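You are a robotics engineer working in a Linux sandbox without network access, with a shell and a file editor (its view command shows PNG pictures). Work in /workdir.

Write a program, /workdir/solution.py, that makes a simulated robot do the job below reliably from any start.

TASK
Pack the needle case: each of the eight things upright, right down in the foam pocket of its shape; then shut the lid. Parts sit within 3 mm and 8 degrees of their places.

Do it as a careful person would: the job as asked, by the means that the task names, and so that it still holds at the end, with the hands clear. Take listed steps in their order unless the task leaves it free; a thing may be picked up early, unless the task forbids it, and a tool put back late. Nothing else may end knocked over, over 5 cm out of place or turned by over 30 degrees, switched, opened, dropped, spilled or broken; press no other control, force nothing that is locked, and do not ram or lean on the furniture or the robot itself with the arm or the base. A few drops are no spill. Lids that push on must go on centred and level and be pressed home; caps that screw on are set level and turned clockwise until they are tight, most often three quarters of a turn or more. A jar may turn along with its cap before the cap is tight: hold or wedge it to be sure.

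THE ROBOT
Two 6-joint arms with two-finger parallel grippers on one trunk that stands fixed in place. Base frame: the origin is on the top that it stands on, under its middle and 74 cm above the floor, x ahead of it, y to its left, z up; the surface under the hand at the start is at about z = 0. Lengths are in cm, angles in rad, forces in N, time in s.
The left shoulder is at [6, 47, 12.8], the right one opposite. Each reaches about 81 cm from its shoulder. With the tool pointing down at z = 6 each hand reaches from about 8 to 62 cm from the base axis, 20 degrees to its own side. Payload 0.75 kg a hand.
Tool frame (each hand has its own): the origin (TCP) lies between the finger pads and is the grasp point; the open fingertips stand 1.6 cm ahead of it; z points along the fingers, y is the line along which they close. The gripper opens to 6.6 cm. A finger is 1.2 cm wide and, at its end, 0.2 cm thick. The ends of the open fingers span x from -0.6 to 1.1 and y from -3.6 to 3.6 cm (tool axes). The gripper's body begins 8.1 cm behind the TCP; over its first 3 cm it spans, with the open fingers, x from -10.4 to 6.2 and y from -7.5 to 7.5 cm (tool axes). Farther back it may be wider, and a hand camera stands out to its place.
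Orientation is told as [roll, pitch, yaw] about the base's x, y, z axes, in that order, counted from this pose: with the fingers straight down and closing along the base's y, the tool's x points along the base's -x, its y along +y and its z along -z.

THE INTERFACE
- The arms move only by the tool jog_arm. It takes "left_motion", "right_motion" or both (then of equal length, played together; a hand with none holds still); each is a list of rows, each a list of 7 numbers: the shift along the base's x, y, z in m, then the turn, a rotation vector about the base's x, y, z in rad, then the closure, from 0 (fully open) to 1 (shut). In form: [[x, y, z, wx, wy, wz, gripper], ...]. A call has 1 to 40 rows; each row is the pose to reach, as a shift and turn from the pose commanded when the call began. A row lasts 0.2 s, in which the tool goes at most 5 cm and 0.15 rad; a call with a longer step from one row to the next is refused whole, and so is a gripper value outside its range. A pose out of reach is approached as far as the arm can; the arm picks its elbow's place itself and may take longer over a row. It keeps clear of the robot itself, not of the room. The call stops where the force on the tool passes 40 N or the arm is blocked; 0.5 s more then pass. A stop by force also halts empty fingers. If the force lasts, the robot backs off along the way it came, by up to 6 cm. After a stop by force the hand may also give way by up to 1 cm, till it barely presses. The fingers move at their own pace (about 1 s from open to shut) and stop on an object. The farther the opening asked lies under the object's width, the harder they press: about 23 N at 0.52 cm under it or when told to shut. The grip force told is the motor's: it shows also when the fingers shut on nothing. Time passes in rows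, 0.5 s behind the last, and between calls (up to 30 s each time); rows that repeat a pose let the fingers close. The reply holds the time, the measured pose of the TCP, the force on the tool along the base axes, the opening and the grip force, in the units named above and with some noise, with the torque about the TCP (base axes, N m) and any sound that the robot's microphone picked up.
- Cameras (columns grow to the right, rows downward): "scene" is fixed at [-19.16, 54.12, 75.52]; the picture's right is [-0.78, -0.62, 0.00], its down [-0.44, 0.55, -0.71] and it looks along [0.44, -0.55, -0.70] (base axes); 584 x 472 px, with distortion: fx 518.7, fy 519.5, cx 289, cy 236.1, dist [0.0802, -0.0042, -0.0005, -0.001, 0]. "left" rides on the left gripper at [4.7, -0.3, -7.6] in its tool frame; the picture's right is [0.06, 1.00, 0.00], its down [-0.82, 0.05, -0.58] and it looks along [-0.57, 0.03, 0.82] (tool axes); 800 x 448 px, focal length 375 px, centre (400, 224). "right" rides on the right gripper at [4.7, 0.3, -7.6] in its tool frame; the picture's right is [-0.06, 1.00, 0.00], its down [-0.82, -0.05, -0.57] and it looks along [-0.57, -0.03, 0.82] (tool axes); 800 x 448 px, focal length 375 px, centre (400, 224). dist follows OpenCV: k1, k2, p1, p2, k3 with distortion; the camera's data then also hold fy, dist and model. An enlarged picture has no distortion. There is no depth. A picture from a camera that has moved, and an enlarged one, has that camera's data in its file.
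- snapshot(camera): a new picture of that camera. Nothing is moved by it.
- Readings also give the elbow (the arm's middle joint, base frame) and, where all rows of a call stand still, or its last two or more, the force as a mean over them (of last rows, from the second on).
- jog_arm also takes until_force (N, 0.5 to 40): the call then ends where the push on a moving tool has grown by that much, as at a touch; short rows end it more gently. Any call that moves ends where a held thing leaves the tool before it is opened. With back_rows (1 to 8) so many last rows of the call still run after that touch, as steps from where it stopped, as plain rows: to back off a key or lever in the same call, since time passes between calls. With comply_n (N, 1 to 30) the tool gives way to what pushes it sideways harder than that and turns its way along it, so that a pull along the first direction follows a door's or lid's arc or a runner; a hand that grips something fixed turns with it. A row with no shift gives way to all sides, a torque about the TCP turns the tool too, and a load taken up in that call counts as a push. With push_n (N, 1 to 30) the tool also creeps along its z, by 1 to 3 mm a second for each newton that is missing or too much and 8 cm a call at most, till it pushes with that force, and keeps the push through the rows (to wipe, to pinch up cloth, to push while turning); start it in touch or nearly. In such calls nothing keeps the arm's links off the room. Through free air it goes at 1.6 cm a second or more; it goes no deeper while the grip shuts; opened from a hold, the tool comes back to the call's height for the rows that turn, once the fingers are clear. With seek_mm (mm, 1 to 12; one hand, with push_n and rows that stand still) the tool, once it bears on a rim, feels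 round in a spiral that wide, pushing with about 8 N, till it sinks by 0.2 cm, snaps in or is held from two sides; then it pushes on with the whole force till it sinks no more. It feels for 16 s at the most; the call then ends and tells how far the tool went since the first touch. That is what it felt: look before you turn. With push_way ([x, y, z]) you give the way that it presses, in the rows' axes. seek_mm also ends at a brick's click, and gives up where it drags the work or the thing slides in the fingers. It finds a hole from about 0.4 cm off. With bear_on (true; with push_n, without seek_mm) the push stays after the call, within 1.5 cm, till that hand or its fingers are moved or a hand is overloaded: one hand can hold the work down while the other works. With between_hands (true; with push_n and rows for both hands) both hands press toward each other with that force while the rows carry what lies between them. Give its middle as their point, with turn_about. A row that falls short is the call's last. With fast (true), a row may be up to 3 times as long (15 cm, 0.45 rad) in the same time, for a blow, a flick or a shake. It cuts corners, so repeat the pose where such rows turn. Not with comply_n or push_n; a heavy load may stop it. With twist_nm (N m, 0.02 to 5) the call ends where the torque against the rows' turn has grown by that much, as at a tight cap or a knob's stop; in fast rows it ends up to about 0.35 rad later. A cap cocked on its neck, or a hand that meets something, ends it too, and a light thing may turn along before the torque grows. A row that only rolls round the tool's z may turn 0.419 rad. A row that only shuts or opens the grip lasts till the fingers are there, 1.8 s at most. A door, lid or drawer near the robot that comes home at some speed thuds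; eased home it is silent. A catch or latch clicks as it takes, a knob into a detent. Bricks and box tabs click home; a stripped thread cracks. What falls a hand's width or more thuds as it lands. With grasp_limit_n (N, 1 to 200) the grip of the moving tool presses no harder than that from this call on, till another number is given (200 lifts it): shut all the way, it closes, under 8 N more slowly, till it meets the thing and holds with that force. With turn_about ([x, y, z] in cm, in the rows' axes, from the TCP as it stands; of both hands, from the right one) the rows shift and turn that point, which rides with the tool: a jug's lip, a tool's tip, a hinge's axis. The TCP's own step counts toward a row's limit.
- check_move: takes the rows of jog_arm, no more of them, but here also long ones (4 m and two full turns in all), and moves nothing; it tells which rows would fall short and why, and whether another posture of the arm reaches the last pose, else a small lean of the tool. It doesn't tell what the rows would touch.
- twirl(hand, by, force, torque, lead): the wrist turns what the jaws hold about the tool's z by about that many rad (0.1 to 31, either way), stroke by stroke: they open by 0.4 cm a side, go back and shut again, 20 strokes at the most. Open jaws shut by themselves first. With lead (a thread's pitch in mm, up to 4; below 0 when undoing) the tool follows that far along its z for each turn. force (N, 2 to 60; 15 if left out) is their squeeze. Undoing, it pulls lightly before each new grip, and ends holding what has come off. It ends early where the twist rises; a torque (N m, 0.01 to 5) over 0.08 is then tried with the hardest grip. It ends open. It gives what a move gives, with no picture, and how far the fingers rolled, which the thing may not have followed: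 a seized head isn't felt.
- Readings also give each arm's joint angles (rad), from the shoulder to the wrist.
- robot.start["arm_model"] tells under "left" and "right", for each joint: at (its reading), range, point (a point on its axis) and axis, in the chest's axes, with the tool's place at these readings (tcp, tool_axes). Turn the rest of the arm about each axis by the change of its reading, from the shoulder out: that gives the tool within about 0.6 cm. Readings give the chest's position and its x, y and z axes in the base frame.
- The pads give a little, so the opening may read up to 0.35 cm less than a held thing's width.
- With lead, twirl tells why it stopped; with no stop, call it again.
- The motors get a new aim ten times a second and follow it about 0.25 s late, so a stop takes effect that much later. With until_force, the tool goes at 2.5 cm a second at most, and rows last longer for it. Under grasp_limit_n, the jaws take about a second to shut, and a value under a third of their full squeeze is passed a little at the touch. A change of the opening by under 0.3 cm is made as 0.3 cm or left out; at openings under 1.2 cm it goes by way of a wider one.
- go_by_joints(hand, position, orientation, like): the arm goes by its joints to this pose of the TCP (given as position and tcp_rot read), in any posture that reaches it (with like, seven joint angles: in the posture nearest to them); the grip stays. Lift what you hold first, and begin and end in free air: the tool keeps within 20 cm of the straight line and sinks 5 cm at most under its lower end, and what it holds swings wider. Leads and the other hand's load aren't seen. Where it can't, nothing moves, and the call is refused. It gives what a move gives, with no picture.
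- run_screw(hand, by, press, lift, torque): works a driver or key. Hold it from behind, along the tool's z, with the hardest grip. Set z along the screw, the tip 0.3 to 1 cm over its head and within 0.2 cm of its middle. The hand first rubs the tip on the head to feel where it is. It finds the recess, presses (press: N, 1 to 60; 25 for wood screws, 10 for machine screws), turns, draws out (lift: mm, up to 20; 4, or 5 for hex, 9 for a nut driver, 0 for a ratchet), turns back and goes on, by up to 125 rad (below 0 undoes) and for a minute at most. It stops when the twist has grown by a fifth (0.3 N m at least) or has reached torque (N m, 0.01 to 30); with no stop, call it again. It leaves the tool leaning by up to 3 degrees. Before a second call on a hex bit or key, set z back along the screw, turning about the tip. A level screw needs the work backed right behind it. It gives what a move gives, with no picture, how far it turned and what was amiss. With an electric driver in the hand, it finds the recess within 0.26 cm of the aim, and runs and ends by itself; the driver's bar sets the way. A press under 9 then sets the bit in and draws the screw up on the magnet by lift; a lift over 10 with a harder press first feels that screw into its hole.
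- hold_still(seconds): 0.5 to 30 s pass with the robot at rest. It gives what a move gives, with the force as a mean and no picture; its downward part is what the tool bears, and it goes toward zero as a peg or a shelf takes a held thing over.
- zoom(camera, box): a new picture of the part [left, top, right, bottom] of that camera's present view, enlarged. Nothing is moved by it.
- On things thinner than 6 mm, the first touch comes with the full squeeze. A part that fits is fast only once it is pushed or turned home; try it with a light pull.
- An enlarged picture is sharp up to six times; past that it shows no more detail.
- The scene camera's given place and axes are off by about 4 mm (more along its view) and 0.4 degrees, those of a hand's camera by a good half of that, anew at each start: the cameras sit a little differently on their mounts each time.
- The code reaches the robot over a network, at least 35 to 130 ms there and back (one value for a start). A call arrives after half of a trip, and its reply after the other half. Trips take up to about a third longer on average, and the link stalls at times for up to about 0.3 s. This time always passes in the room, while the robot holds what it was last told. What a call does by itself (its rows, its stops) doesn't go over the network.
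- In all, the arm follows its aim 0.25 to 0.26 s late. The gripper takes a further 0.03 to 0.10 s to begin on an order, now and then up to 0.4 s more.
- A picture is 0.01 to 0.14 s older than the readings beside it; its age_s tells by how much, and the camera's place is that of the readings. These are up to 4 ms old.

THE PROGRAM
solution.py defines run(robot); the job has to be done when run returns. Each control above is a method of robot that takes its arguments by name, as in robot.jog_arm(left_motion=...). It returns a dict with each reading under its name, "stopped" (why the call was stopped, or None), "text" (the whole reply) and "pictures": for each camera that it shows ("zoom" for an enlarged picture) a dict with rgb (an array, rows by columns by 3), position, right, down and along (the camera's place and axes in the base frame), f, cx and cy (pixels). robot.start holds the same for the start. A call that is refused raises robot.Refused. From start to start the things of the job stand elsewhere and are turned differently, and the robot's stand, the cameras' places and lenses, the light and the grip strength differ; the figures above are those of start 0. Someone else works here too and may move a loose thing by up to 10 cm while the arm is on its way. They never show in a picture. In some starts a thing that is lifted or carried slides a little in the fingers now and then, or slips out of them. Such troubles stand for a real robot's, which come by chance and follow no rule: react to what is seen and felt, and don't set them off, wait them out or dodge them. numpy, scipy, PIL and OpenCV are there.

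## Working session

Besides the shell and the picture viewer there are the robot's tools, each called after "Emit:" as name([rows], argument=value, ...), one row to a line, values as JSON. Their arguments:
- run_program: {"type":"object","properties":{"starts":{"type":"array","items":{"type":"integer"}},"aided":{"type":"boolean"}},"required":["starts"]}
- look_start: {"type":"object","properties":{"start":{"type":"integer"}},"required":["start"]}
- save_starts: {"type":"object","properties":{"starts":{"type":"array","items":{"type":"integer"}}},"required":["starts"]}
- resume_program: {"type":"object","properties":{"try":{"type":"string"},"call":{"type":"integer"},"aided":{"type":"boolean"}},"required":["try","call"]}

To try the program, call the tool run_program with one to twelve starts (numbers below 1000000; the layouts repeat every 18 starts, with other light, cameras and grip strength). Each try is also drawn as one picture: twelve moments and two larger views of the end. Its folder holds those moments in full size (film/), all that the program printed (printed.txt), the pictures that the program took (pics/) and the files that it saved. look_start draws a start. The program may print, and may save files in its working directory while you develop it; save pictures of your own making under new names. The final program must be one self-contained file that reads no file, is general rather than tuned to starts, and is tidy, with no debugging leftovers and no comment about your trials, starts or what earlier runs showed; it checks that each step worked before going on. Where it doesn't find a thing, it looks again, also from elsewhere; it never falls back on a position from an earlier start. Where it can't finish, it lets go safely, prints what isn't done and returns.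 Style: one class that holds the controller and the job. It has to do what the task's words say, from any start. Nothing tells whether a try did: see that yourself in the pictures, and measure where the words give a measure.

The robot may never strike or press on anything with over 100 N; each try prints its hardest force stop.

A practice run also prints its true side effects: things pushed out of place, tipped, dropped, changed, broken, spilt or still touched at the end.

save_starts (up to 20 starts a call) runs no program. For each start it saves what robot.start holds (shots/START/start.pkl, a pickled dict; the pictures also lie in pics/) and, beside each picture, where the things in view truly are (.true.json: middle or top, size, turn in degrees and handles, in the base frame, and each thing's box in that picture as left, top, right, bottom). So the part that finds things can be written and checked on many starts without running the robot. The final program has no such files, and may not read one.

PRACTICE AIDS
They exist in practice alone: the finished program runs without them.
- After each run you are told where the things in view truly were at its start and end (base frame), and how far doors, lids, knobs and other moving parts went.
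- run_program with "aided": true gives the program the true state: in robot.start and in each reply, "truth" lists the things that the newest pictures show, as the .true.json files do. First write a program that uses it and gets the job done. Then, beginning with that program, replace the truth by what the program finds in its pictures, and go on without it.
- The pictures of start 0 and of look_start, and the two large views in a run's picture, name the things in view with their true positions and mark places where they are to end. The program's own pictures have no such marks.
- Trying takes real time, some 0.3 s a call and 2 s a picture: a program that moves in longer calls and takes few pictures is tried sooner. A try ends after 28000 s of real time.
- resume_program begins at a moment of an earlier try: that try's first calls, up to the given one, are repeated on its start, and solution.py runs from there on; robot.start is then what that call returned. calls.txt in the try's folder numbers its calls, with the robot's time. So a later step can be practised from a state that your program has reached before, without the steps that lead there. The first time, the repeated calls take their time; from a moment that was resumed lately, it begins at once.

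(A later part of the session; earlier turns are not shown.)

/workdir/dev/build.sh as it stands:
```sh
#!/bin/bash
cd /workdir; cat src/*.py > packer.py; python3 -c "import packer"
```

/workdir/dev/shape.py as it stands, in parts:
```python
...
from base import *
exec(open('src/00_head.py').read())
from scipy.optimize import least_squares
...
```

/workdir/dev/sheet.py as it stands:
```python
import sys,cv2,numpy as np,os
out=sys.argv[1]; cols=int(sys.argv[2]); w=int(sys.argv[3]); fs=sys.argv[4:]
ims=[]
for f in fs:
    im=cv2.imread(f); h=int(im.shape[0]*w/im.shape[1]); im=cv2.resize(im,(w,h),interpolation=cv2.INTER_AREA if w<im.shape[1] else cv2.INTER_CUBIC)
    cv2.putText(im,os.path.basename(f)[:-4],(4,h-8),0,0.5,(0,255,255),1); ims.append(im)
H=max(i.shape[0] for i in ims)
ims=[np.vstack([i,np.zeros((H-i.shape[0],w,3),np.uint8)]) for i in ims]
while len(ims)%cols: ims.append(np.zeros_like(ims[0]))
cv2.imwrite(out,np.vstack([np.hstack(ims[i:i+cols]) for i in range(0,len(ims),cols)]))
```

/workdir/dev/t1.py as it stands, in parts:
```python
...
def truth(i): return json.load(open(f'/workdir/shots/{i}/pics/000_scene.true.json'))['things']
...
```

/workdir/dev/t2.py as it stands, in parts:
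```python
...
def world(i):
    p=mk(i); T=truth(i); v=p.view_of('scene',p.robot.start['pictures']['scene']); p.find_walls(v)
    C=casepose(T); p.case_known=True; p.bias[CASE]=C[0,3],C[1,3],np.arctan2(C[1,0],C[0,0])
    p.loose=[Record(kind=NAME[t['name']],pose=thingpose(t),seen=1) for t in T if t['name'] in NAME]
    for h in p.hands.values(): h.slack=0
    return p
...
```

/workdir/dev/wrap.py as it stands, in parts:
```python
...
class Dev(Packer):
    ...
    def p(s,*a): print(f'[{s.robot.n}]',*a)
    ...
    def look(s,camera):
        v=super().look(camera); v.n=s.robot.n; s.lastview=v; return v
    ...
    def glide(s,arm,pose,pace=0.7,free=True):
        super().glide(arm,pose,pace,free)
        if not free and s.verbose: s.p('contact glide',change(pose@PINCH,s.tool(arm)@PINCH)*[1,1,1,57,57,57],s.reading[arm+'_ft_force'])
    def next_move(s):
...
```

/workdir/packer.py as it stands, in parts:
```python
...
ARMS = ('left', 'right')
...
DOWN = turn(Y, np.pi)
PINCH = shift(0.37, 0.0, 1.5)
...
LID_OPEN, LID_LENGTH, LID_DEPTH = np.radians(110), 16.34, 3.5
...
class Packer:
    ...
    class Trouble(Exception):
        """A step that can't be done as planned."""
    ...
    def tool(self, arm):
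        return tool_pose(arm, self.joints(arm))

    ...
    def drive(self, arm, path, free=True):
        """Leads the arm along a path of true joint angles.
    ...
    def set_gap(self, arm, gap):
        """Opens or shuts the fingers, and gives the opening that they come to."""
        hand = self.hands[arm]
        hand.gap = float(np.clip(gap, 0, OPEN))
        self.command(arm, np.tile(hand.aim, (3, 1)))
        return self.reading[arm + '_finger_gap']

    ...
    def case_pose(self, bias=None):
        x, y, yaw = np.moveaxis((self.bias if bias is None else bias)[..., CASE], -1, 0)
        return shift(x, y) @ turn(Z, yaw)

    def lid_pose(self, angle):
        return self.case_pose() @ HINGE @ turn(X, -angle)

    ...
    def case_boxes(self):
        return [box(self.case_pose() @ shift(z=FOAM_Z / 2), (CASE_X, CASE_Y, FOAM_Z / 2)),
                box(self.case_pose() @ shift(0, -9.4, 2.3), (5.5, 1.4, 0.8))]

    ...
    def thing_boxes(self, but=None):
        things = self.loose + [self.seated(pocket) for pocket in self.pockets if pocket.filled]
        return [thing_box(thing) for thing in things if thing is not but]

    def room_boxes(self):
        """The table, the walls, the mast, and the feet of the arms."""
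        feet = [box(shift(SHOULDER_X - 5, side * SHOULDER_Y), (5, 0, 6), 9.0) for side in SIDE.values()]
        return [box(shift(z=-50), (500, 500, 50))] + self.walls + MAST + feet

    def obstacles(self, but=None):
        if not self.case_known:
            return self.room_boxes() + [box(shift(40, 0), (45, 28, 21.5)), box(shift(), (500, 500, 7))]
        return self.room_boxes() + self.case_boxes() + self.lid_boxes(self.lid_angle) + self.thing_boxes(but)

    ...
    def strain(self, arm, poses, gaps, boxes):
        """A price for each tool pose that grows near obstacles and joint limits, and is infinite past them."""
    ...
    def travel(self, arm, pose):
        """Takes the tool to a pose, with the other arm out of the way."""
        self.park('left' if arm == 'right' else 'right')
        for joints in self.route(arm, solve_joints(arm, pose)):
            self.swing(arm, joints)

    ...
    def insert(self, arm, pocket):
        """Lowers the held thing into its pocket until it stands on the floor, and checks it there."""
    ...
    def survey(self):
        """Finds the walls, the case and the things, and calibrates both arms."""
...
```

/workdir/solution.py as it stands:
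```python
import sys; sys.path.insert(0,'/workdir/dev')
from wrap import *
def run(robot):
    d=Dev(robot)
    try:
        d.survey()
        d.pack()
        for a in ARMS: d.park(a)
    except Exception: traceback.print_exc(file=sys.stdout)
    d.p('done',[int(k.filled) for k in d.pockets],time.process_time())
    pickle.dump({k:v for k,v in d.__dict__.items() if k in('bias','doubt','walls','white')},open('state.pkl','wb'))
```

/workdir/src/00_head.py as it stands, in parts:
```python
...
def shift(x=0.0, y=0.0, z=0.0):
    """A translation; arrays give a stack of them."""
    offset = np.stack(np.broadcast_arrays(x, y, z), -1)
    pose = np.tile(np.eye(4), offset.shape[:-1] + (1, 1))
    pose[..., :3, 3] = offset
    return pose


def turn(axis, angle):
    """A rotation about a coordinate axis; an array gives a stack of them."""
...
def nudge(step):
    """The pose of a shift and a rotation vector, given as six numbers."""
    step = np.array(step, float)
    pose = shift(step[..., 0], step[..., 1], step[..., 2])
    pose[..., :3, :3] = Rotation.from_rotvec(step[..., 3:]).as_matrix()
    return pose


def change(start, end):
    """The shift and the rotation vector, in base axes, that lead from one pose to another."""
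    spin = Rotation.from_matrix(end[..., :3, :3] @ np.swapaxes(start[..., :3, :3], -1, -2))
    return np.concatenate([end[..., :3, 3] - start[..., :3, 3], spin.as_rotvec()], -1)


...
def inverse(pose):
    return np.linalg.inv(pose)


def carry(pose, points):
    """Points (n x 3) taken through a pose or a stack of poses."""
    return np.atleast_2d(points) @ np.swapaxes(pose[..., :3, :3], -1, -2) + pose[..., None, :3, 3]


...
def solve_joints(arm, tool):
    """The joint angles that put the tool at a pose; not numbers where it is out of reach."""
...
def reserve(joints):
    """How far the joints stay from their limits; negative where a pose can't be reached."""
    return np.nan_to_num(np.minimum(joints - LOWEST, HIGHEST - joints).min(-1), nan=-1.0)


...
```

View /workdir/v/a.jpg

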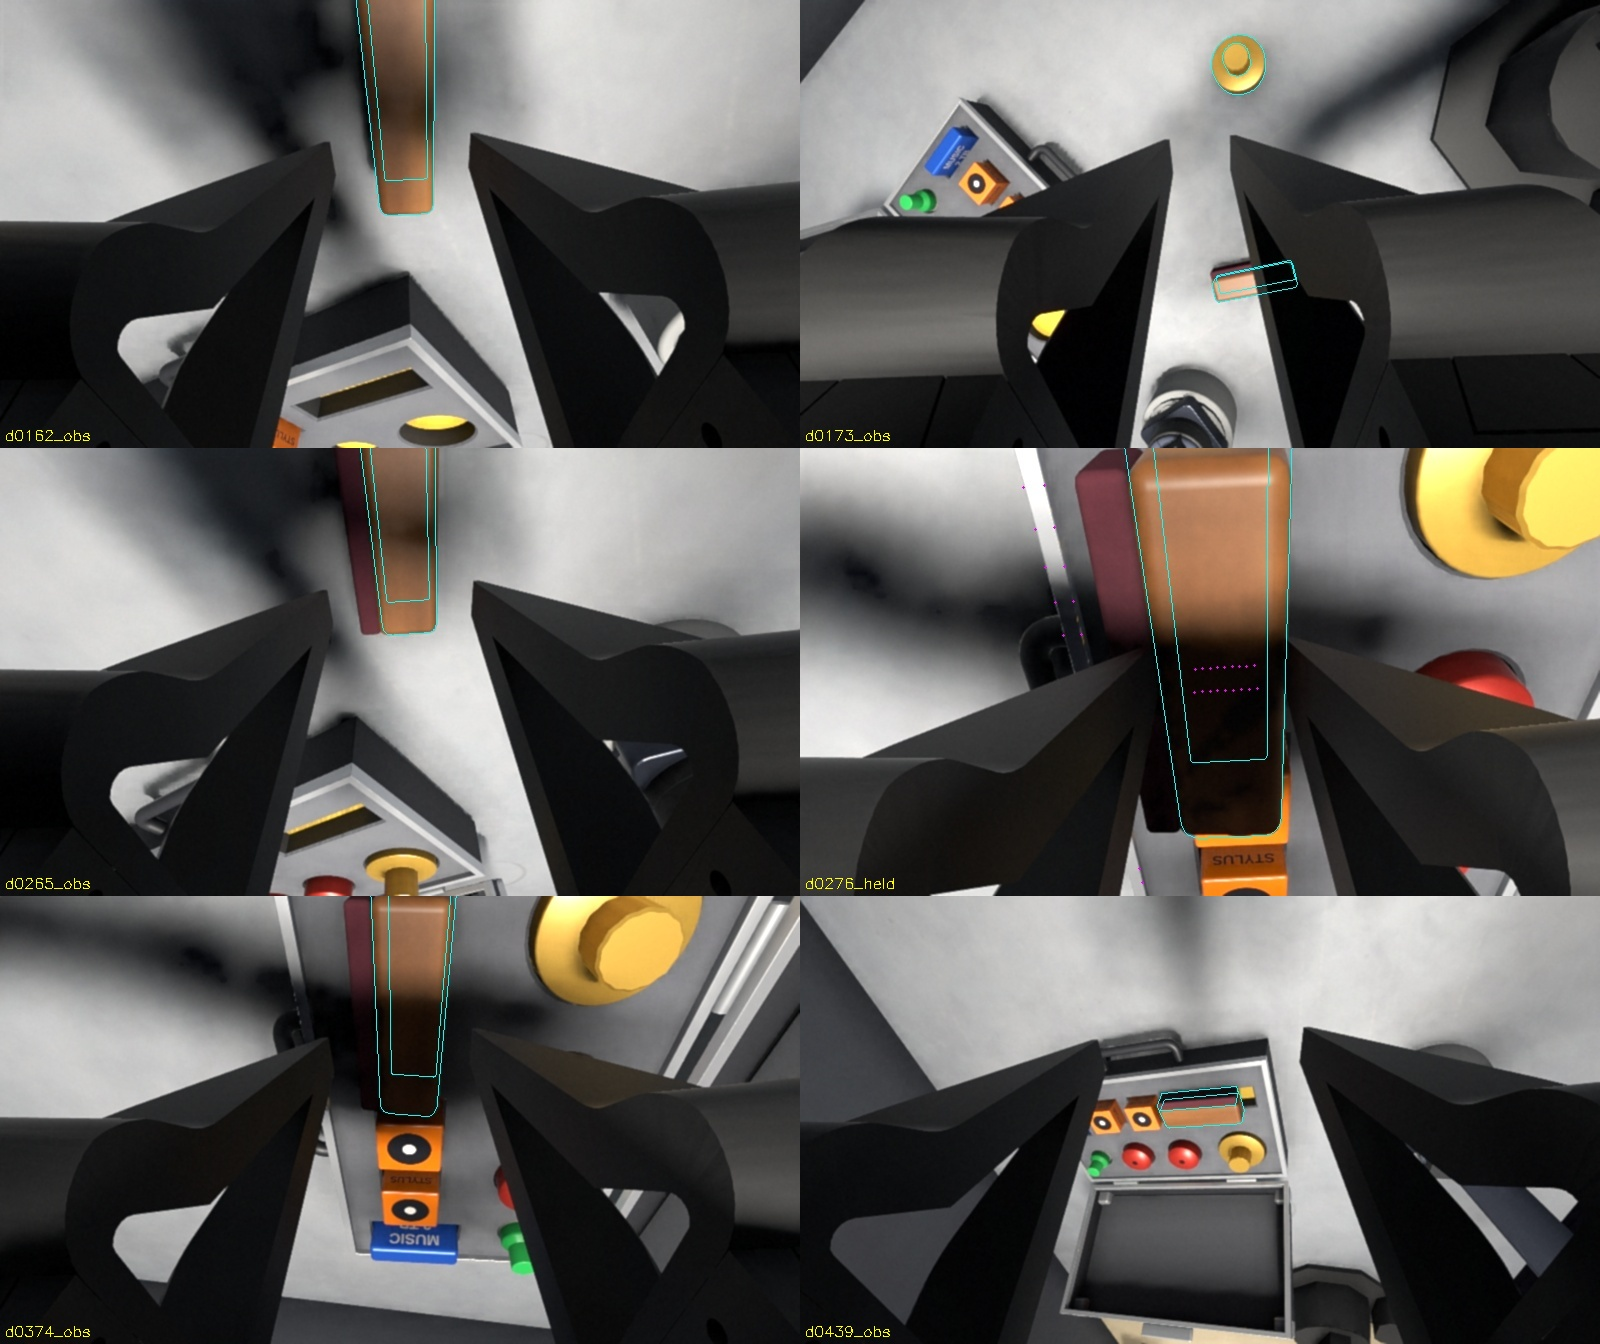

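```bash
cd /workdir && r=runs/009_start0 && python3 dev/sheet.py v/a.jpg 3 600 $r/d0047_obs.jpg $r/d0058_held.jpg $r/d0072_check.jpg $r/d0086_held.jpg $r/d0131_check.jpg $r/d0146_held.jpg $r/d0156_check.jpg $r/d0192_held.jpg $r/d0252_held.jpg; ls runs/00[2-8]*/pics | head -50 | tr '\n' ' '; cat shots/0/pics/*scene*.true.json | head -c 1500
```

```text
runs/002_start1/pics: 000_left.json 000_left.png 000_right.json 000_right.png 000_scene.json 000_scene.png  runs/003_start1/pics: 000_left.json 000_left.png 000_right.json 000_right.png 000_scene.json 000_scene.png 003_zoom.json 003_zoom.png 004_zoom.json 004_zoom.png 005_zoom.json 005_zoom.png 006_zoom.json 006_zoom.png 011_right.json 011_right.png 015_right.json 015_right.png 018_right.json 018_right.png 021_right.json 021_right.png 025_right.json 025_right.png 028_right.json 028_right.png 032_right.json 032_right.png 035_right.json 035_right.png 036_scene.json 036_scene.png  runs/004_start12/pics: 000_left.json 000_left.png 000_right.json 000_right.png 000_scene.json 000_scene.png 001_zoom.json {"time_s": 0.0, "things": [{"name": "needle case", "centre": [28.6, 2.3, 2.3], "size": [27.0, 18.8, 4.6], "yaw": 8.0, "tilt": 0, "foot_top_z": [0.0, 4.6], "box": [191, 198, 338, 319]}, {"name": "record weight", "centre": [27.2, -27.0, 2.0], "size": [5.2, 5.2, 3.9], "yaw": -143.0, "tilt": 0, "foot_top_z": [0.0, 3.9], "box": [338, 170, 362, 194]}, {"name": "record centre", "centre": [13.9, 31.0, 1.3], "size": [3.8, 3.8, 2.6], "yaw": 77.0, "tilt": 0, "foot_top_z": [0.0, 2.6], "box": [195, 391, 222, 422]}, {"name": "record centre", "centre": [52.8, -32.4, 1.3], "size": [3.8, 3.8, 2.6], "yaw": 29.0, "tilt": 0, "foot_top_z": [0.0, 2.6], "box": [271, 124, 286, 139]}, {"name": "stylus cleaner bottle", "centre": [10.1, 17.2, 2.8], "size":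 [2.4, 2.4, 5.6], "yaw": -143.0, "tilt": 0, "foot_top_z": [0.0, 5.6], "box": [278, 338, 294, 367]}, {"name": "record brush", "centre": [12.3, -16.1, 1.7], "size": [8.4, 2.2, 3.4], "yaw": -110.0, "tilt": 0, "foot_top_z": [0.0, 3.4], "box": [361, 221, 402, 253]}, {"name": "stylus box", "centre": [20.6, 26.5, 1.7], "size": [3.2, 3.2, 3.4], "yaw": 18.0, "tilt": 0, "foot_top_z": [0.0, 3.4], "box": [184, 343, 213, 376]}, {"name": "stylus box", "centre": [27.5, -46.2, 1.7], "size": [3.2, 3.2, 3.4], "yaw": -157.0, "tilt": 0, "foot_top_z": [0.0, 3.4], "box": [386, 131, 402, 152]}, {"name": "music drive", "centre": [9.6, 3.6, 2.2], "size": [1.6, 5.8, 4.4], "yaw": 170.0, "tilt": 0, "foot_top_z": [0.0, 4.4], "box": [322, 285, 351, 321]}, {"name": "needle case lid
```

View /workdir/v/a.jpg

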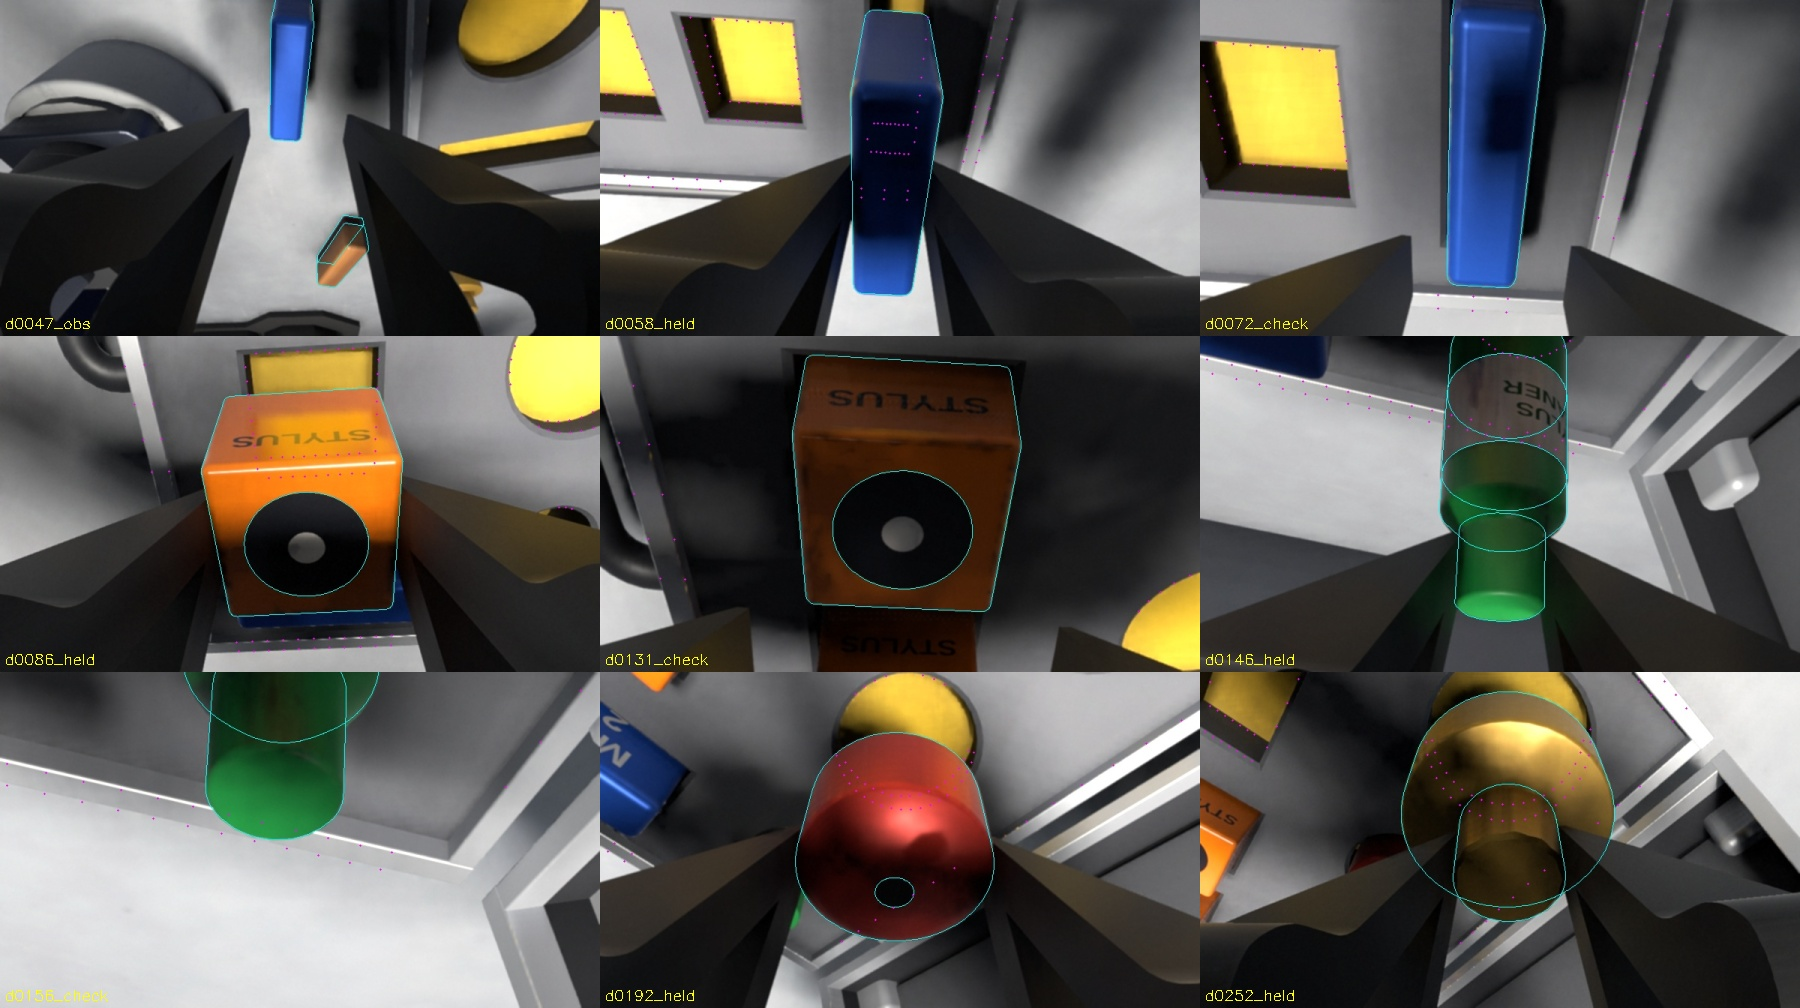

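```bash
cd /workdir && cat > src/70_lid.py <<'EOF'

    # ------------------------------------------------------------------------------------------ the lid

    def lid_strokes(self, arm, angles, count):
        """Random ways for the shut fingertips to follow the lid's outside through these angles, as tool poses."""
        x, yaw = self.random.uniform([-6, 0], [6, 2 * np.pi], (count, 2)).T
        leans = self.random.normal(size=(2, count, 1, 6)) * self.random.uniform(0, 0.6, (count, 1, 1)) * [0, 0, 0, 1, 1, 0]
        share = (angles / angles.max())[:, None]
        poses = nudge(leans[0] * share + 0.6 * leans[1] * (1 - share)) @ turn(Z, yaw[:, None]) @ DOWN
        tips = self.lid_pose(angles) @ shift(x[:, None], 2.0 - LID_LENGTH, LID_DEPTH + 0.1)
        poses[..., :3, 3] = tips[..., :3, 3]
        return poses @ inverse(PINCH)

    def plan_lid(self):
        """The arm and the tool poses that best push the lid shut."""
        angles, options = np.linspace(self.lid_angle + 0.3, 0, 25), []
        for arm in ARMS:
            strokes = self.lid_strokes(arm, angles, 1500)
            joints = solve_joints(arm, strokes)
            good = (reserve(joints).min(1) > 0.05) & (np.abs(np.diff(joints, axis=1)).max((1, 2)) < 0.25)
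            strokes, gaps = strokes[good][:300], np.zeros((min(good.sum(), 300), len(angles)))
            prices = self.strain(arm, strokes, gaps, self.room_boxes() + self.case_boxes() + self.thing_boxes()).mean(1)
            prices += self.strain(arm, strokes[:, 0], gaps[:, 0], self.obstacles())
            facing = -(strokes[..., :3, Z] * self.lid_pose(angles)[:, :3, Z]).sum(-1)
            prices += 3 * (1 - facing[:, :5].mean(1)) + 10 * (1 - facing[:, -1])
            prices += 0.2 * np.abs(carry(inverse(self.case_pose()), strokes[:, -1, :3, 3])[:, X])
            options += [(price, arm, stroke) for price, stroke in zip(prices, strokes) if np.isfinite(price)]
        if not options:
            raise self.Trouble('no hand can reach the lid')
        return min(options, key=lambda option: option[0])
EOF
dev/build.sh && cat > dev/l1.py <<'EOF'
import sys; sys.path.insert(0,'/workdir/dev')
from wrap import *
def run(robot):
    d=Dev(robot); d.pics=False
    d.survey()
    price,arm,st=d.plan_lid(); d.p(price,arm,st[0,:3,2],st[-1,:3,2])
    d.set_gap(arm,0); d.travel(arm,st[0])
    ang=np.linspace(d.lid_angle+.3,0,25)
    for i in range(2,25,2):
        d.drive(arm,solve_joints(arm,st[i-1:i+1]),free=False)
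        txt=d.reading['text']; F=d.reading[arm+'_ft_force']
        d.look('scene'); L=[t for t in d.robot.truth if 'lid' in t['name']]; C=[t for t in d.robot.truth if t['name']=='needle case']
        d.p('%.0f'%np.degrees(ang[i]),change(st[i]@PINCH,d.tool(arm)@PINCH)[:3],F,[(l['tilt'],l['centre'][2]) for l in L],[(c['centre'],c['yaw']) for c in C])
    for dz in (.5,1,2,3):
        d.drive(arm,solve_joints(arm,shift(z=np.array([-dz+.25,-dz]))@st[-1]),free=False)
        F=d.reading[arm+'_ft_force'];d.look('scene'); L=[t for t in d.robot.truth if 'lid' in t['name']]
        d.p(dz,change(st[-1]@PINCH,d.tool(arm)@PINCH)[:3],F,[(l['tilt'],l['centre'][2]) for l in L])
    d.glide(arm,shift(z=5)@st[-1]); d.look(arm); d.look('scene'); print(d.robot.truth[-1])
EOF
cp dev/l1.py solution.py
```

```text
(no output)
```

Emit:
run_program(starts=[0], aided=true)

```text
start 0: the program crashed; ended at 136 s after 42 calls; force stops 0; side effects: none; picture: runs/010_start0/film.png
truly, at the start (base frame, cm): needle case middle [28.6, 2.3, 2.3], turned 8.0 degrees; record weight middle [27.2, -27.0, 2.0], turned -143.0 degrees; record centre middle [13.9, 31.0, 1.3], turned 77.0 degrees; record centre middle [52.8, -32.4, 1.3], turned 29.0 degrees; stylus cleaner bottle middle [10.1, 17.2, 2.8], turned -143.0 degrees; record brush middle [12.3, -16.1, 1.7], turned -110.0 degrees; stylus box middle [20.6, 26.5, 1.7], turned 18.0 degrees; stylus box middle [27.5, -46.2, 1.7], turned -157.0 degrees; music drive middle [9.6, 3.6, 2.2], turned 170.0 degrees; needle case lid middle [26.5, 17.3, 11.6], turned to 110.0 degrees (shut 0.0, open 110.0)
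truly, at the end (base frame, cm): needle case middle [28.6, 2.3, 2.3], turned 8.0 degrees; record weight middle [27.2, -27.0, 2.0], turned -143.0 degrees; record centre middle [13.9, 31.0, 1.3], turned 77.0 degrees; record centre middle [52.8, -32.4, 1.3], turned 29.0 degrees; stylus cleaner bottle middle [10.1, 17.2, 2.8], turned -143.0 degrees; record brush middle [12.3, -16.1, 1.7], turned -110.0 degrees; stylus box middle [20.6, 26.5, 1.7], turned 18.0 degrees; stylus box middle [27.5, -46.2, 1.7], turned -157.0 degrees; music drive middle [9.6, 3.6, 2.2], turned 170.0 degrees; needle case lid middle [26.5, 17.3, 11.6], turned to 110.0 degrees (shut 0.0, open 110.0)
truly, parts that move: needle case lid turns from 0 (shut) to 110 (open) degrees: 110 at the start, 110 to 110 on the way, 110 at the end
[5] case scene True 318 349 cam [ 0.   -0.   -0.3  -0.1   0.35  0.  ] case [-0.62  0.08 -1.08]
[8] case left True 467 493 cam [ 0.05 -0.01 -0.72  1.39 -0.1  -0.44] case [ 0.08 -0.43 -0.03]
[42] obs scene brush(12.0,-15.9 0.94/1.0 err0.3) drive(9.5,3.7 0.94/1.0 err0.2) weight(26.9,-27.0 0.92/1.0 err0.3) centre(13.8,31.2 0.88/1.0 err0.2) centre(52.5,-32.4 0.86/1.0 err0.3) box(27.2,-46.2 0.86/1.0 err0.3) box(20.5,26.7 0.85/1.0 err0.2) bottle(10.0,17.3 0.84/1.0 err0.2)
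Traceback (most recent call last):
  File "solution.py", line 6, in run
    price,arm,st=d.plan_lid(); d.p(price,arm,st[0,:3,2],st[-1,:3,2])
                 ~~~~~~~~~~^^
  File "/workdir/packer.py", line 1372, in plan_lid
    strokes = self.lid_strokes(arm, angles, 1500)
  File "/workdir/packer.py", line 1363, in lid_strokes
    poses = nudge(leans[0] * share + 0.6 * leans[1] * (1 - share)) @ turn(Z, yaw[:, None]) @ DOWN
            ~~~~~^^^^^^^^^^^^^^^^^^^^^^^^^^^^^^^^^^^^^^^^^^^^^^^^^
  File "/workdir/packer.py", line 41, in nudge
    pose[..., :3, :3] = Rotation.from_rotvec(step[..., 3:]).as_matrix()
                        ~~~~~~~~~~~~~~~~~~~~^^^^^^^^^^^^^^^
  File "scipy/spatial/transform/_rotation.pyx", line 1280, in scipy.spatial.transform._rotation.Rotation.from_rotvec
ValueError: Expected `rot_vec` to have shape (3,) or (N, 3), got (1500, 25, 3)
```

```bash
cd /workdir && cat dev/t2.py && cat > dev/ed.py <<'EOF'
def sub(f,a,b):
    p='/workdir/src/'+f; s=open(p).read(); assert s.count(a)==1,(f,s.count(a),a); open(p,'w').write(s.replace(a,b))
def cut(f,a,b,new):
    """replaces from the start of a up to (not including) b"""
    p='/workdir/src/'+f; s=open(p).read(); assert s.count(a)==1,(f,s.count(a),a); i=s.index(a); j=s.index(b,i+1) if b else len(s); open(p,'w').write(s[:i]+new+s[j:])
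EOF
python3 - <<'EOF'
import sys; sys.path.insert(0,'/workdir/dev')
from ed import *
sub('00_head.py',"Rotation.from_rotvec(step[..., 3:]).as_matrix()\n","Rotation.from_rotvec(step[..., 3:].reshape(-1, 3)).as_matrix().reshape(step.shape[:-1] + (3, 3))\n")
EOF
dev/build.sh
```

```text
from t1 import *
NAME={k.name:k for k in KINDS}
def thingpose(t):
    return shift(*t['centre'][:2])@turn(Z,np.radians(t['yaw']+(90 if 'drive' in t['name'] else 0)))
def world(i):
    p=mk(i); T=truth(i); v=p.view_of('scene',p.robot.start['pictures']['scene']); p.find_walls(v)
    C=casepose(T); p.case_known=True; p.bias[CASE]=C[0,3],C[1,3],np.arctan2(C[1,0],C[0,0])
    p.loose=[Record(kind=NAME[t['name']],pose=thingpose(t),seen=1) for t in T if t['name'] in NAME]
    for h in p.hands.values(): h.slack=0
    return p
if __name__=='__main__':
  for i in map(int,sys.argv[1:]):
    p=world(i); s=''; t0=time.time()
    for n in range(16):
        pk,m=p.next_move()
        if m is None: break
        pr,tl,_=p.holds(m.arm,m.goal,[m.grip],False,m.thing)
        s+=' %s:%s%.0f/%.0f%s%s'%(m.thing.kind.name.split()[-1][:3],m.arm[0],m.price,np.degrees(np.arccos(-tl[0,2,2])),'' if m.pocket else 'RELAY','*' if m.grip.price>=3 else '')
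        if m.pocket: pk.filled=True; p.loose=[t for t in p.loose if t is not m.thing]
        else: m.thing.pose=m.goal.pose
    print(i,s,'LEFT' if p.loose else '',[t.kind.name for t in p.loose],'%.1fs'%(time.time()-t0),flush=True)
```

```bash
cd /workdir/dev && cat > t4.py <<'EOF'
from t2 import *
for i in range(18):
    p=world(i); p.loose=[]
    for k in p.pockets: k.filled=True
    t0=time.time()
    try:
        pr,arm,st=p.plan_lid(); print(i,np.round(p.bias[CASE]*[1,1,57.3]),'%.1f'%pr,arm,np.round(np.degrees(np.arccos(-st[[0,12,-1],2,2]))),'%.1fs'%(time.time()-t0))
    except Exception as e: print(i,repr(e))
EOF
python3 t4.py
```

```text
0 [28.  4.  8.] 2.0 left [84. 54. 24.] 0.1s
1 Trouble('no hand can reach the lid')
2 [ 32.  -2. 132.] 4.0 right [32. 16.  5.] 0.1s
3 [ 35.   4. 119.] 3.2 left [38. 23.  8.] 0.1s
4 [  23.   -2. -158.] 2.9 right [53. 27. 13.] 0.1s
5 [42. -4. 61.] 3.0 right [56. 39. 22.] 0.1s
6 [  30.   -1. -159.] 2.9 right [53. 27. 13.] 0.1s
7 [  38.    2. -164.] 3.4 right [58. 34. 25.] 0.1s
8 [ 51.  -7. 154.] 3.9 right [58. 34. 25.] 0.1s
9 [38. -7. 74.] 2.6 right [42. 26. 10.] 0.1s
10 [ 42.   4. 107.] 2.8 left [64. 36.  9.] 0.1s
11 [ 36.  -9. -97.] 5.8 right [53. 23.  8.] 0.1s
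12 [24.  2.  1.] 1.9 left [84. 54. 24.] 0.1s
13 [  27.   -4. -166.] 3.0 right [52. 26.  1.] 0.1s
14 [50. -1.  5.] 4.6 left [62. 36. 33.] 0.1s
15 [37. -5. 16.] 4.0 left [40. 31. 23.] 0.1s
16 [  39.    4. -167.] 3.5 right [58. 34. 25.] 0.1s
17 [ 48.  -1. -25.] 3.1 left [70. 44. 22.] 0.1s
```

Emit:
run_program(starts=[0], aided=true)

```text
start 0: the program crashed; ended at 152 s after 48 calls; force stops 0; side effects: none; picture: runs/011_start0/film.png
truly, at the start (base frame, cm): needle case middle [28.6, 2.3, 2.3], turned 8.0 degrees; record weight middle [27.2, -27.0, 2.0], turned -143.0 degrees; record centre middle [13.9, 31.0, 1.3], turned 77.0 degrees; record centre middle [52.8, -32.4, 1.3], turned 29.0 degrees; stylus cleaner bottle middle [10.1, 17.2, 2.8], turned -143.0 degrees; record brush middle [12.3, -16.1, 1.7], turned -110.0 degrees; stylus box middle [20.6, 26.5, 1.7], turned 18.0 degrees; stylus box middle [27.5, -46.2, 1.7], turned -157.0 degrees; music drive middle [9.6, 3.6, 2.2], turned 170.0 degrees; needle case lid middle [26.5, 17.3, 11.6], turned to 110.0 degrees (shut 0.0, open 110.0)
truly, at the end (base frame, cm): needle case middle [28.6, 2.3, 2.3], turned 8.0 degrees; record weight middle [27.2, -27.0, 2.0], turned -143.0 degrees; record centre middle [13.9, 31.0, 1.3], turned 77.0 degrees; record centre middle [52.8, -32.4, 1.3], turned 29.0 degrees; stylus cleaner bottle middle [10.1, 17.2, 2.8], turned -143.0 degrees; record brush middle [12.3, -16.1, 1.7], turned -110.0 degrees; stylus box middle [20.6, 26.5, 1.7], turned 18.0 degrees; stylus box middle [27.5, -46.2, 1.7], turned -157.0 degrees; music drive middle [9.6, 3.6, 2.2], turned 170.0 degrees; needle case lid middle [26.5, 17.3, 11.6], turned to 110.0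 degrees (shut 0.0, open 110.0)
truly, parts that move: needle case lid turns from 0 (shut) to 110 (open) degrees: 110 at the start, 110 to 110 on the way, 110 at the end
[5] case scene True 318 349 cam [ 0.   -0.   -0.3  -0.1   0.35  0.  ] case [-0.62  0.08 -1.08]
[8] case left True 471 492 cam [ 0.04 -0.01 -0.7   1.4  -0.13 -0.43] case [ 0.1  -0.42 -0.03]
[42] obs scene brush(12.1,-15.9 0.94/1.0 err0.3) drive(9.5,3.7 0.94/1.0 err0.1) weight(26.9,-27.0 0.92/1.0 err0.3) centre(13.8,31.1 0.89/1.0 err0.2) centre(52.5,-32.4 0.86/1.0 err0.3) box(27.2,-46.2 0.86/1.0 err0.3) box(20.5,26.7 0.85/1.0 err0.2) bottle(10.0,17.3 0.84/1.0 err0.2)
[42] 2.6545796084936146 left [-0.   -0.83 -0.56] [-0.02  0.02 -1.  ]
Traceback (most recent call last):
  File "solution.py", line 13, in run
    d.p('%.0f'%np.degrees(ang[i]),change(st[i]@PINCH,d.tool(arm)@PINCH)[:3],F,[(l['tilt'],l['centre'][2]) for l in L],[(c['centre'],c['yaw']) for c in C])
                                                                                ~^^^^^^^^
KeyError: 'tilt'
```

```bash
cd /workdir/dev && python3 - <<'EOF'
from t2 import *
print([t for t in truth(0) if 'lid' in t['name']])
p=world(1); print(p.bias[CASE]*[1,1,57.3]); p.loose=[]
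angles=np.linspace(p.lid_angle+.3,0,25)
for arm in ARMS:
    st=p.lid_strokes(arm,angles,5000); j=solve_joints(arm,st); r=reserve(j)>0.05
    print(arm,r.mean(0).round(2), r.all(1).sum(), (r.all(1)&(np.abs(np.diff(j,axis=1)).max((1,2))<.25)).sum())
    g=r.all(1)
    if g.any():
        print(np.isfinite(p.strain(arm,st[g],np.zeros((g.sum(),25)),p.room_boxes()+p.case_boxes())).mean(0))
print(carry(p.lid_pose(angles[0]),[0,2-LID_LENGTH,3.6]))
EOF
```

```text
[{'name': 'needle case lid', 'centre': [26.5, 17.3, 11.6], 'handles': [[26.3, 19.1, 20.2]], 'moves': 'turns', 'axis': [-0.99, -0.14, 0.0], 'pivot': [27.3, 11.9, 4.6], 'now': 110.0, 'shut_open': [0.0, 110.0], 'box': [120, 201, 295, 323]}]
[ 34.5   -2.28 -89.01]
left [0.04 0.04 0.04 0.04 0.04 0.04 0.04 0.05 0.05 0.05 0.06 0.07 0.09 0.11 0.15 0.21 0.27 0.33 0.39 0.45 0.51 0.56 0.6  0.64 0.67] 129 129
[0.99 1.   1.   1.   1.   1.   1.   1.   1.   1.   1.   1.   1.   1.   1.   1.   1.   1.   1.   1.   1.   1.   1.   1.   0.99]
right [0.07 0.07 0.07 0.07 0.07 0.08 0.08 0.08 0.09 0.11 0.14 0.19 0.24 0.3  0.39 0.45 0.53 0.6  0.67 0.73 0.77 0.8  0.82 0.83 0.84] 260 259
[1. 1. 1. 1. 1. 1. 1. 1. 1. 1. 1. 1. 1. 1. 1. 1. 1. 1. 1. 1. 1. 1. 1. 1. 1.]
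[[54.33 -1.93 13.85]]
```

```bash
cd /workdir && sed -i "s/\[(l\['tilt'\],l\['centre'\]\[2\]) for l in L\]/[l['now'] for l in L]/g" dev/l1.py && cp dev/l1.py solution.py && grep -n "now" solution.py | wc -l
```

```text
2
```

Emit:
run_program(starts=[0,2], aided=true)

```text
start 0: the program ran to its end; ended at 173 s after 81 calls; force stops 0; side effects: none; picture: runs/012_start0/film.png
truly, at the start (base frame, cm): needle case middle [28.6, 2.3, 2.3], turned 8.0 degrees; record weight middle [27.2, -27.0, 2.0], turned -143.0 degrees; record centre middle [13.9, 31.0, 1.3], turned 77.0 degrees; record centre middle [52.8, -32.4, 1.3], turned 29.0 degrees; stylus cleaner bottle middle [10.1, 17.2, 2.8], turned -143.0 degrees; record brush middle [12.3, -16.1, 1.7], turned -110.0 degrees; stylus box middle [20.6, 26.5, 1.7], turned 18.0 degrees; stylus box middle [27.5, -46.2, 1.7], turned -157.0 degrees; music drive middle [9.6, 3.6, 2.2], turned 170.0 degrees; needle case lid middle [26.5, 17.3, 11.6], turned to 110.0 degrees (shut 0.0, open 110.0)
truly, at the end (base frame, cm): needle case middle [28.6, 2.3, 2.3], turned 8.0 degrees; record weight middle [27.2, -27.0, 2.0], turned -143.0 degrees; record centre middle [13.9, 31.0, 1.3], turned 77.0 degrees; record centre middle [52.8, -32.4, 1.3], turned 29.0 degrees; stylus cleaner bottle middle [10.1, 17.2, 2.8], turned -143.0 degrees; record brush middle [12.3, -16.1, 1.7], turned -110.0 degrees; stylus box middle [20.6, 26.5, 1.7], turned 18.0 degrees; stylus box middle [27.5, -46.2, 1.7], turned -157.0 degrees; music drive middle [9.6, 3.6, 2.2], turned 170.0 degrees; needle case lid middle [28.4, 3.5, 7.3], turned to -0.0 degrees (shut 0.0, open 110.0)
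truly, parts that move: needle case lid turns from 0 (shut) to 110 (open) degrees: 110 at the start, -0 to 110 on the way, -0 at the end
[5] case scene True 318 349 cam [ 0.   -0.   -0.3  -0.1   0.35  0.  ] case [-0.62  0.08 -1.08]
[8] case left True 471 494 cam [ 0.03 -0.01 -0.71  1.39 -0.13 -0.43] case [ 0.11 -0.43 -0.03]
[42] obs scene brush(12.0,-16.0 0.94/1.0 err0.3) drive(9.5,3.7 0.94/1.0 err0.1) weight(26.9,-27.0 0.92/1.0 err0.3) centre(13.8,31.1 0.89/1.0 err0.2) centre(52.5,-32.4 0.86/1.0 err0.3) box(27.2,-46.2 0.86/1.0 err0.3) box(20.5,26.7 0.85/1.0 err0.2) bottle(10.0,17.3 0.84/1.0 err0.2)
[42] 2.654578949988824 left [-0.   -0.83 -0.56] [-0.02  0.02 -1.  ]
[48] 117 [-0.01  0.12 -0.32] [-2.9, 4.0, -4.3] [110.0] [([28.6, 2.3, 2.3], 8.0)]
[50] 106 [-0.05  0.38 -0.45] [-3.9, 6.3, -3.0] [105.5] [([28.6, 2.3, 2.3], 8.0)]
[52] 95 [ 0.06  0.46 -0.37] [-4.0, 5.8, -4.1] [94.9] [([28.6, 2.3, 2.3], 8.0)]
[54] 85 [ 0.09  0.47 -0.39] [-2.8, 6.1, -4.0] [84.2] [([28.6, 2.3, 2.3], 8.0)]
[56] 74 [ 0.18  0.66 -0.36] [-2.9, 7.3, -2.7] [74.1] [([28.6, 2.3, 2.3], 8.0)]
[58] 64 [ 0.34  0.67 -0.33] [-3.7, 8.0, -3.7] [63.2] [([28.6, 2.3, 2.3], 8.0)]
[60] 53 [ 0.35  0.68 -0.25] [-3.9, 9.0, -4.0] [2.5] [([28.6, 2.3, 2.3], 8.0)]
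[62] 42 [ 0.45  0.78 -0.25] [-3.2, 9.2, -3.0] [2.5] [([28.6, 2.3, 2.3], 8.0)]
[64] 32 [ 0.44  0.72 -0.32] [-4.8, 10.8, -3.6] [2.5] [([28.6, 2.3, 2.3], 8.0)]
[66] 21 [ 0.66  0.77 -0.23] [-5.3, 12.9, -2.2] [2.5] [([28.6, 2.3, 2.3], 8.0)]
[68] 11 [ 0.67  0.73 -0.25] [-5.1, 13.8, -2.7] [2.5] [([28.6, 2.3, 2.3], 8.0)]
[70] 0 [0.74 0.85 0.58] [-6.8, 16.9, 3.1] [1.8] [([28.6, 2.3, 2.3], 8.0)]
[71] TEXT ['heard: click']
[72] 0.5 [0.74 0.69 0.15] [-0.8, 2.8, 9.9] [-0.0]
[74] 1 [0.75 0.66 0.14] [1.8, -3.3, 16.8] [-0.0]
[76] 2 [0.73 0.67 0.12] [-0.7, 0.8, 25.1] [-0.0]
[78] 3 [0.73 0.64 0.13] [0.6, 1.9, 33.6] [-0.0]
{'name': 'needle case lid', 'centre': [28.4, 3.5, 7.3], 'handles': [[29.6, -5.0, 6.1]], 'moves': 'turns', 'axis': [-0.99, -0.14, 0.0], 'pivot': [27.3, 11.9, 4.6], 'now': -0.0, 'shut_open': [0.0, 110.0]}

start 2: the program crashed; ended at 279 s after 104 calls; force stops 0; side effects: nc lid is still touched; picture: runs/012_start2/film.png
truly, at the start (base frame, cm): needle case middle [32.9, -1.3, 2.3], turned 132.0 degrees; record weight middle [19.8, -25.1, 2.0], turned 69.0 degrees; record centre middle [30.7, 38.4, 1.3], turned 28.0 degrees; record centre middle [2.1, -21.3, 1.3], turned 156.0 degrees; stylus cleaner bottle middle [29.7, 19.3, 2.8], turned 121.0 degrees; record brush middle [44.2, -35.2, 1.7], turned -60.0 degrees; stylus box middle [51.0, 19.1, 1.7], turned -87.0 degrees; stylus box middle [34.4, -32.4, 1.7], turned -166.0 degrees; music drive middle [12.9, 18.2, 2.2], turned 36.0 degrees; needle case lid middle [21.7, -11.5, 11.6], turned to 110.0 degrees (shut 0.0, open 110.0)
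truly, at the end (base frame, cm): needle case middle [32.9, -1.3, 2.3], turned 132.0 degrees; record weight middle [19.8, -25.1, 2.0], turned 69.0 degrees; record centre middle [30.7, 38.4, 1.3], turned 28.0 degrees; record centre middle [2.1, -21.3, 1.3], turned 156.0 degrees; stylus cleaner bottle middle [29.7, 19.3, 2.8], turned 121.0 degrees; record brush middle [44.2, -35.2, 1.7], turned -60.0 degrees; stylus box middle [51.0, 19.1, 1.7], turned -87.0 degrees; stylus box middle [34.4, -32.4, 1.7], turned -166.0 degrees; music drive middle [12.9, 18.2, 2.2], turned 36.0 degrees; needle case lid middle [32.0, -2.2, 7.3], turned to -0.0 degrees (shut 0.0, open 110.0)
truly, parts that move: needle case lid turns from 0 (shut) to 110 (open) degrees: 110 at the start, -0 to 110 on the way, -0 at the end
3.9,-35.1 0.92/1.0 err0.3) weight(19.7,-25.1 0.91/1.0 err0.1) drive(12.9,18.2 0.91/1.0 err0.1) centre(30.7,38.2 0.88/1.0 err0.2) box(51.0,18.9 0.84/1.0 err0.3) bottle(29.7,19.1 0.83/1.0 err0.2)
[65] obs left bottle(29.6,19.2 0.92/0.8 err0.1) brush(44.1,-35.4 0.90/1.0 err0.3) box(51.0,19.0 0.87/0.9 err0.1)
[69] obs right weight(19.7,-25.2 0.91/1.0 err0.2) brush(43.7,-35.1 0.89/1.0 err0.5) centre(2.0,-21.2 0.88/1.0 err0.1) box(34.2,-32.5 0.83/1.0 err0.2)
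[69] 3.2708809265950536 right [ 0.75 -0.14 -0.65] [ 0.12 -0.08 -0.99]
[74] 117 [-0.08 -0.22 -0.02] [-0.3, -1.3, -6.4] [110.0] [([32.9, -1.3, 2.3], 132.0)]
[76] 106 [-0.12 -0.12 -0.12] [-1.3, -9.6, -2.2] [103.6] [([32.9, -1.3, 2.3], 132.0)]
[78] 95 [-0.15 -0.31 -0.18] [-1.8, -11.5, -3.0] [94.7] [([32.9, -1.3, 2.3], 132.0)]
[80] 85 [-0.04 -0.27 -0.33] [-2.9, -11.5, -3.6] [84.5] [([32.9, -1.3, 2.3], 132.0)]
[82] 74 [-0.16 -0.27 -0.34] [-2.9, -11.9, -4.3] [74.2] [([32.9, -1.3, 2.3], 132.0)]
[84] 64 [-0.07 -0.32 -0.5 ] [-3.7, -13.1, -4.5] [63.1] [([32.9, -1.3, 2.3], 132.0)]
[86] 53 [-0.06 -0.3  -0.59] [-5.1, -13.2, -4.5] [2.5] [([32.9, -1.3, 2.3], 132.0)]
[88] 42 [-0.14 -0.35 -0.71] [-7.0, -14.6, -4.9] [2.5] [([32.9, -1.3, 2.3], 132.0)]
[90] 32 [-0.33 -0.26 -0.49] [-7.8, -16.4, -4.8] [2.5] [([32.9, -1.3, 2.3], 132.0)]
[92] 21 [-0.17 -0.25 -0.47] [-8.8, -18.2, -5.2] [2.5] [([32.9, -1.3, 2.3], 132.0)]
[94] 11 [-0.18 -0.14 -0.35] [-10.8, -20.2, -4.9] [2.5] [([32.9, -1.3, 2.3], 132.0)]
[96] 0 [-0.54  0.01  0.66] [-11.4, -18.1, 4.8] [1.9] [([32.9, -1.3, 2.3], 132.0)]
[98] 0.5 [-0.53  0.04  0.64] [6.1, 12.3, 12.9] [1.9]
[100] 1 [-0.52  0.02  0.56] [-5.0, -6.7, 9.4] [1.7]
[101] TEXT ['heard: click']
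[102] 2 [-0.46  0.06  0.18] [2.1, 7.9, 19.9] [-0.0]
[104] 3 [-0.41  0.15  0.18] [-1.0, 2.0, 24.5] [-0.0]
Traceback (most recent call last):
  File "solution.py", line 18, in run
    d.glide(arm,shift(z=5)@st[-1]); d.look(arm); d.look('scene'); print(d.robot.truth[-1])
    ~~~~~~~^^^^^^^^^^^^^^^^^^^^^^^
  File "/workdir/dev/wrap.py", line 76, in glide
    super().glide(arm,pose,pace,free)
    ~~~~~~~~~~~~~^^^^^^^^^^^^^^^^^^^^
  File "/workdir/packer.py", line 505, in glide
    raise self.Trouble(f'the {arm} arm has no straight way to its goal')
packer.Packer.Trouble: the right arm has no straight way to its goal
```

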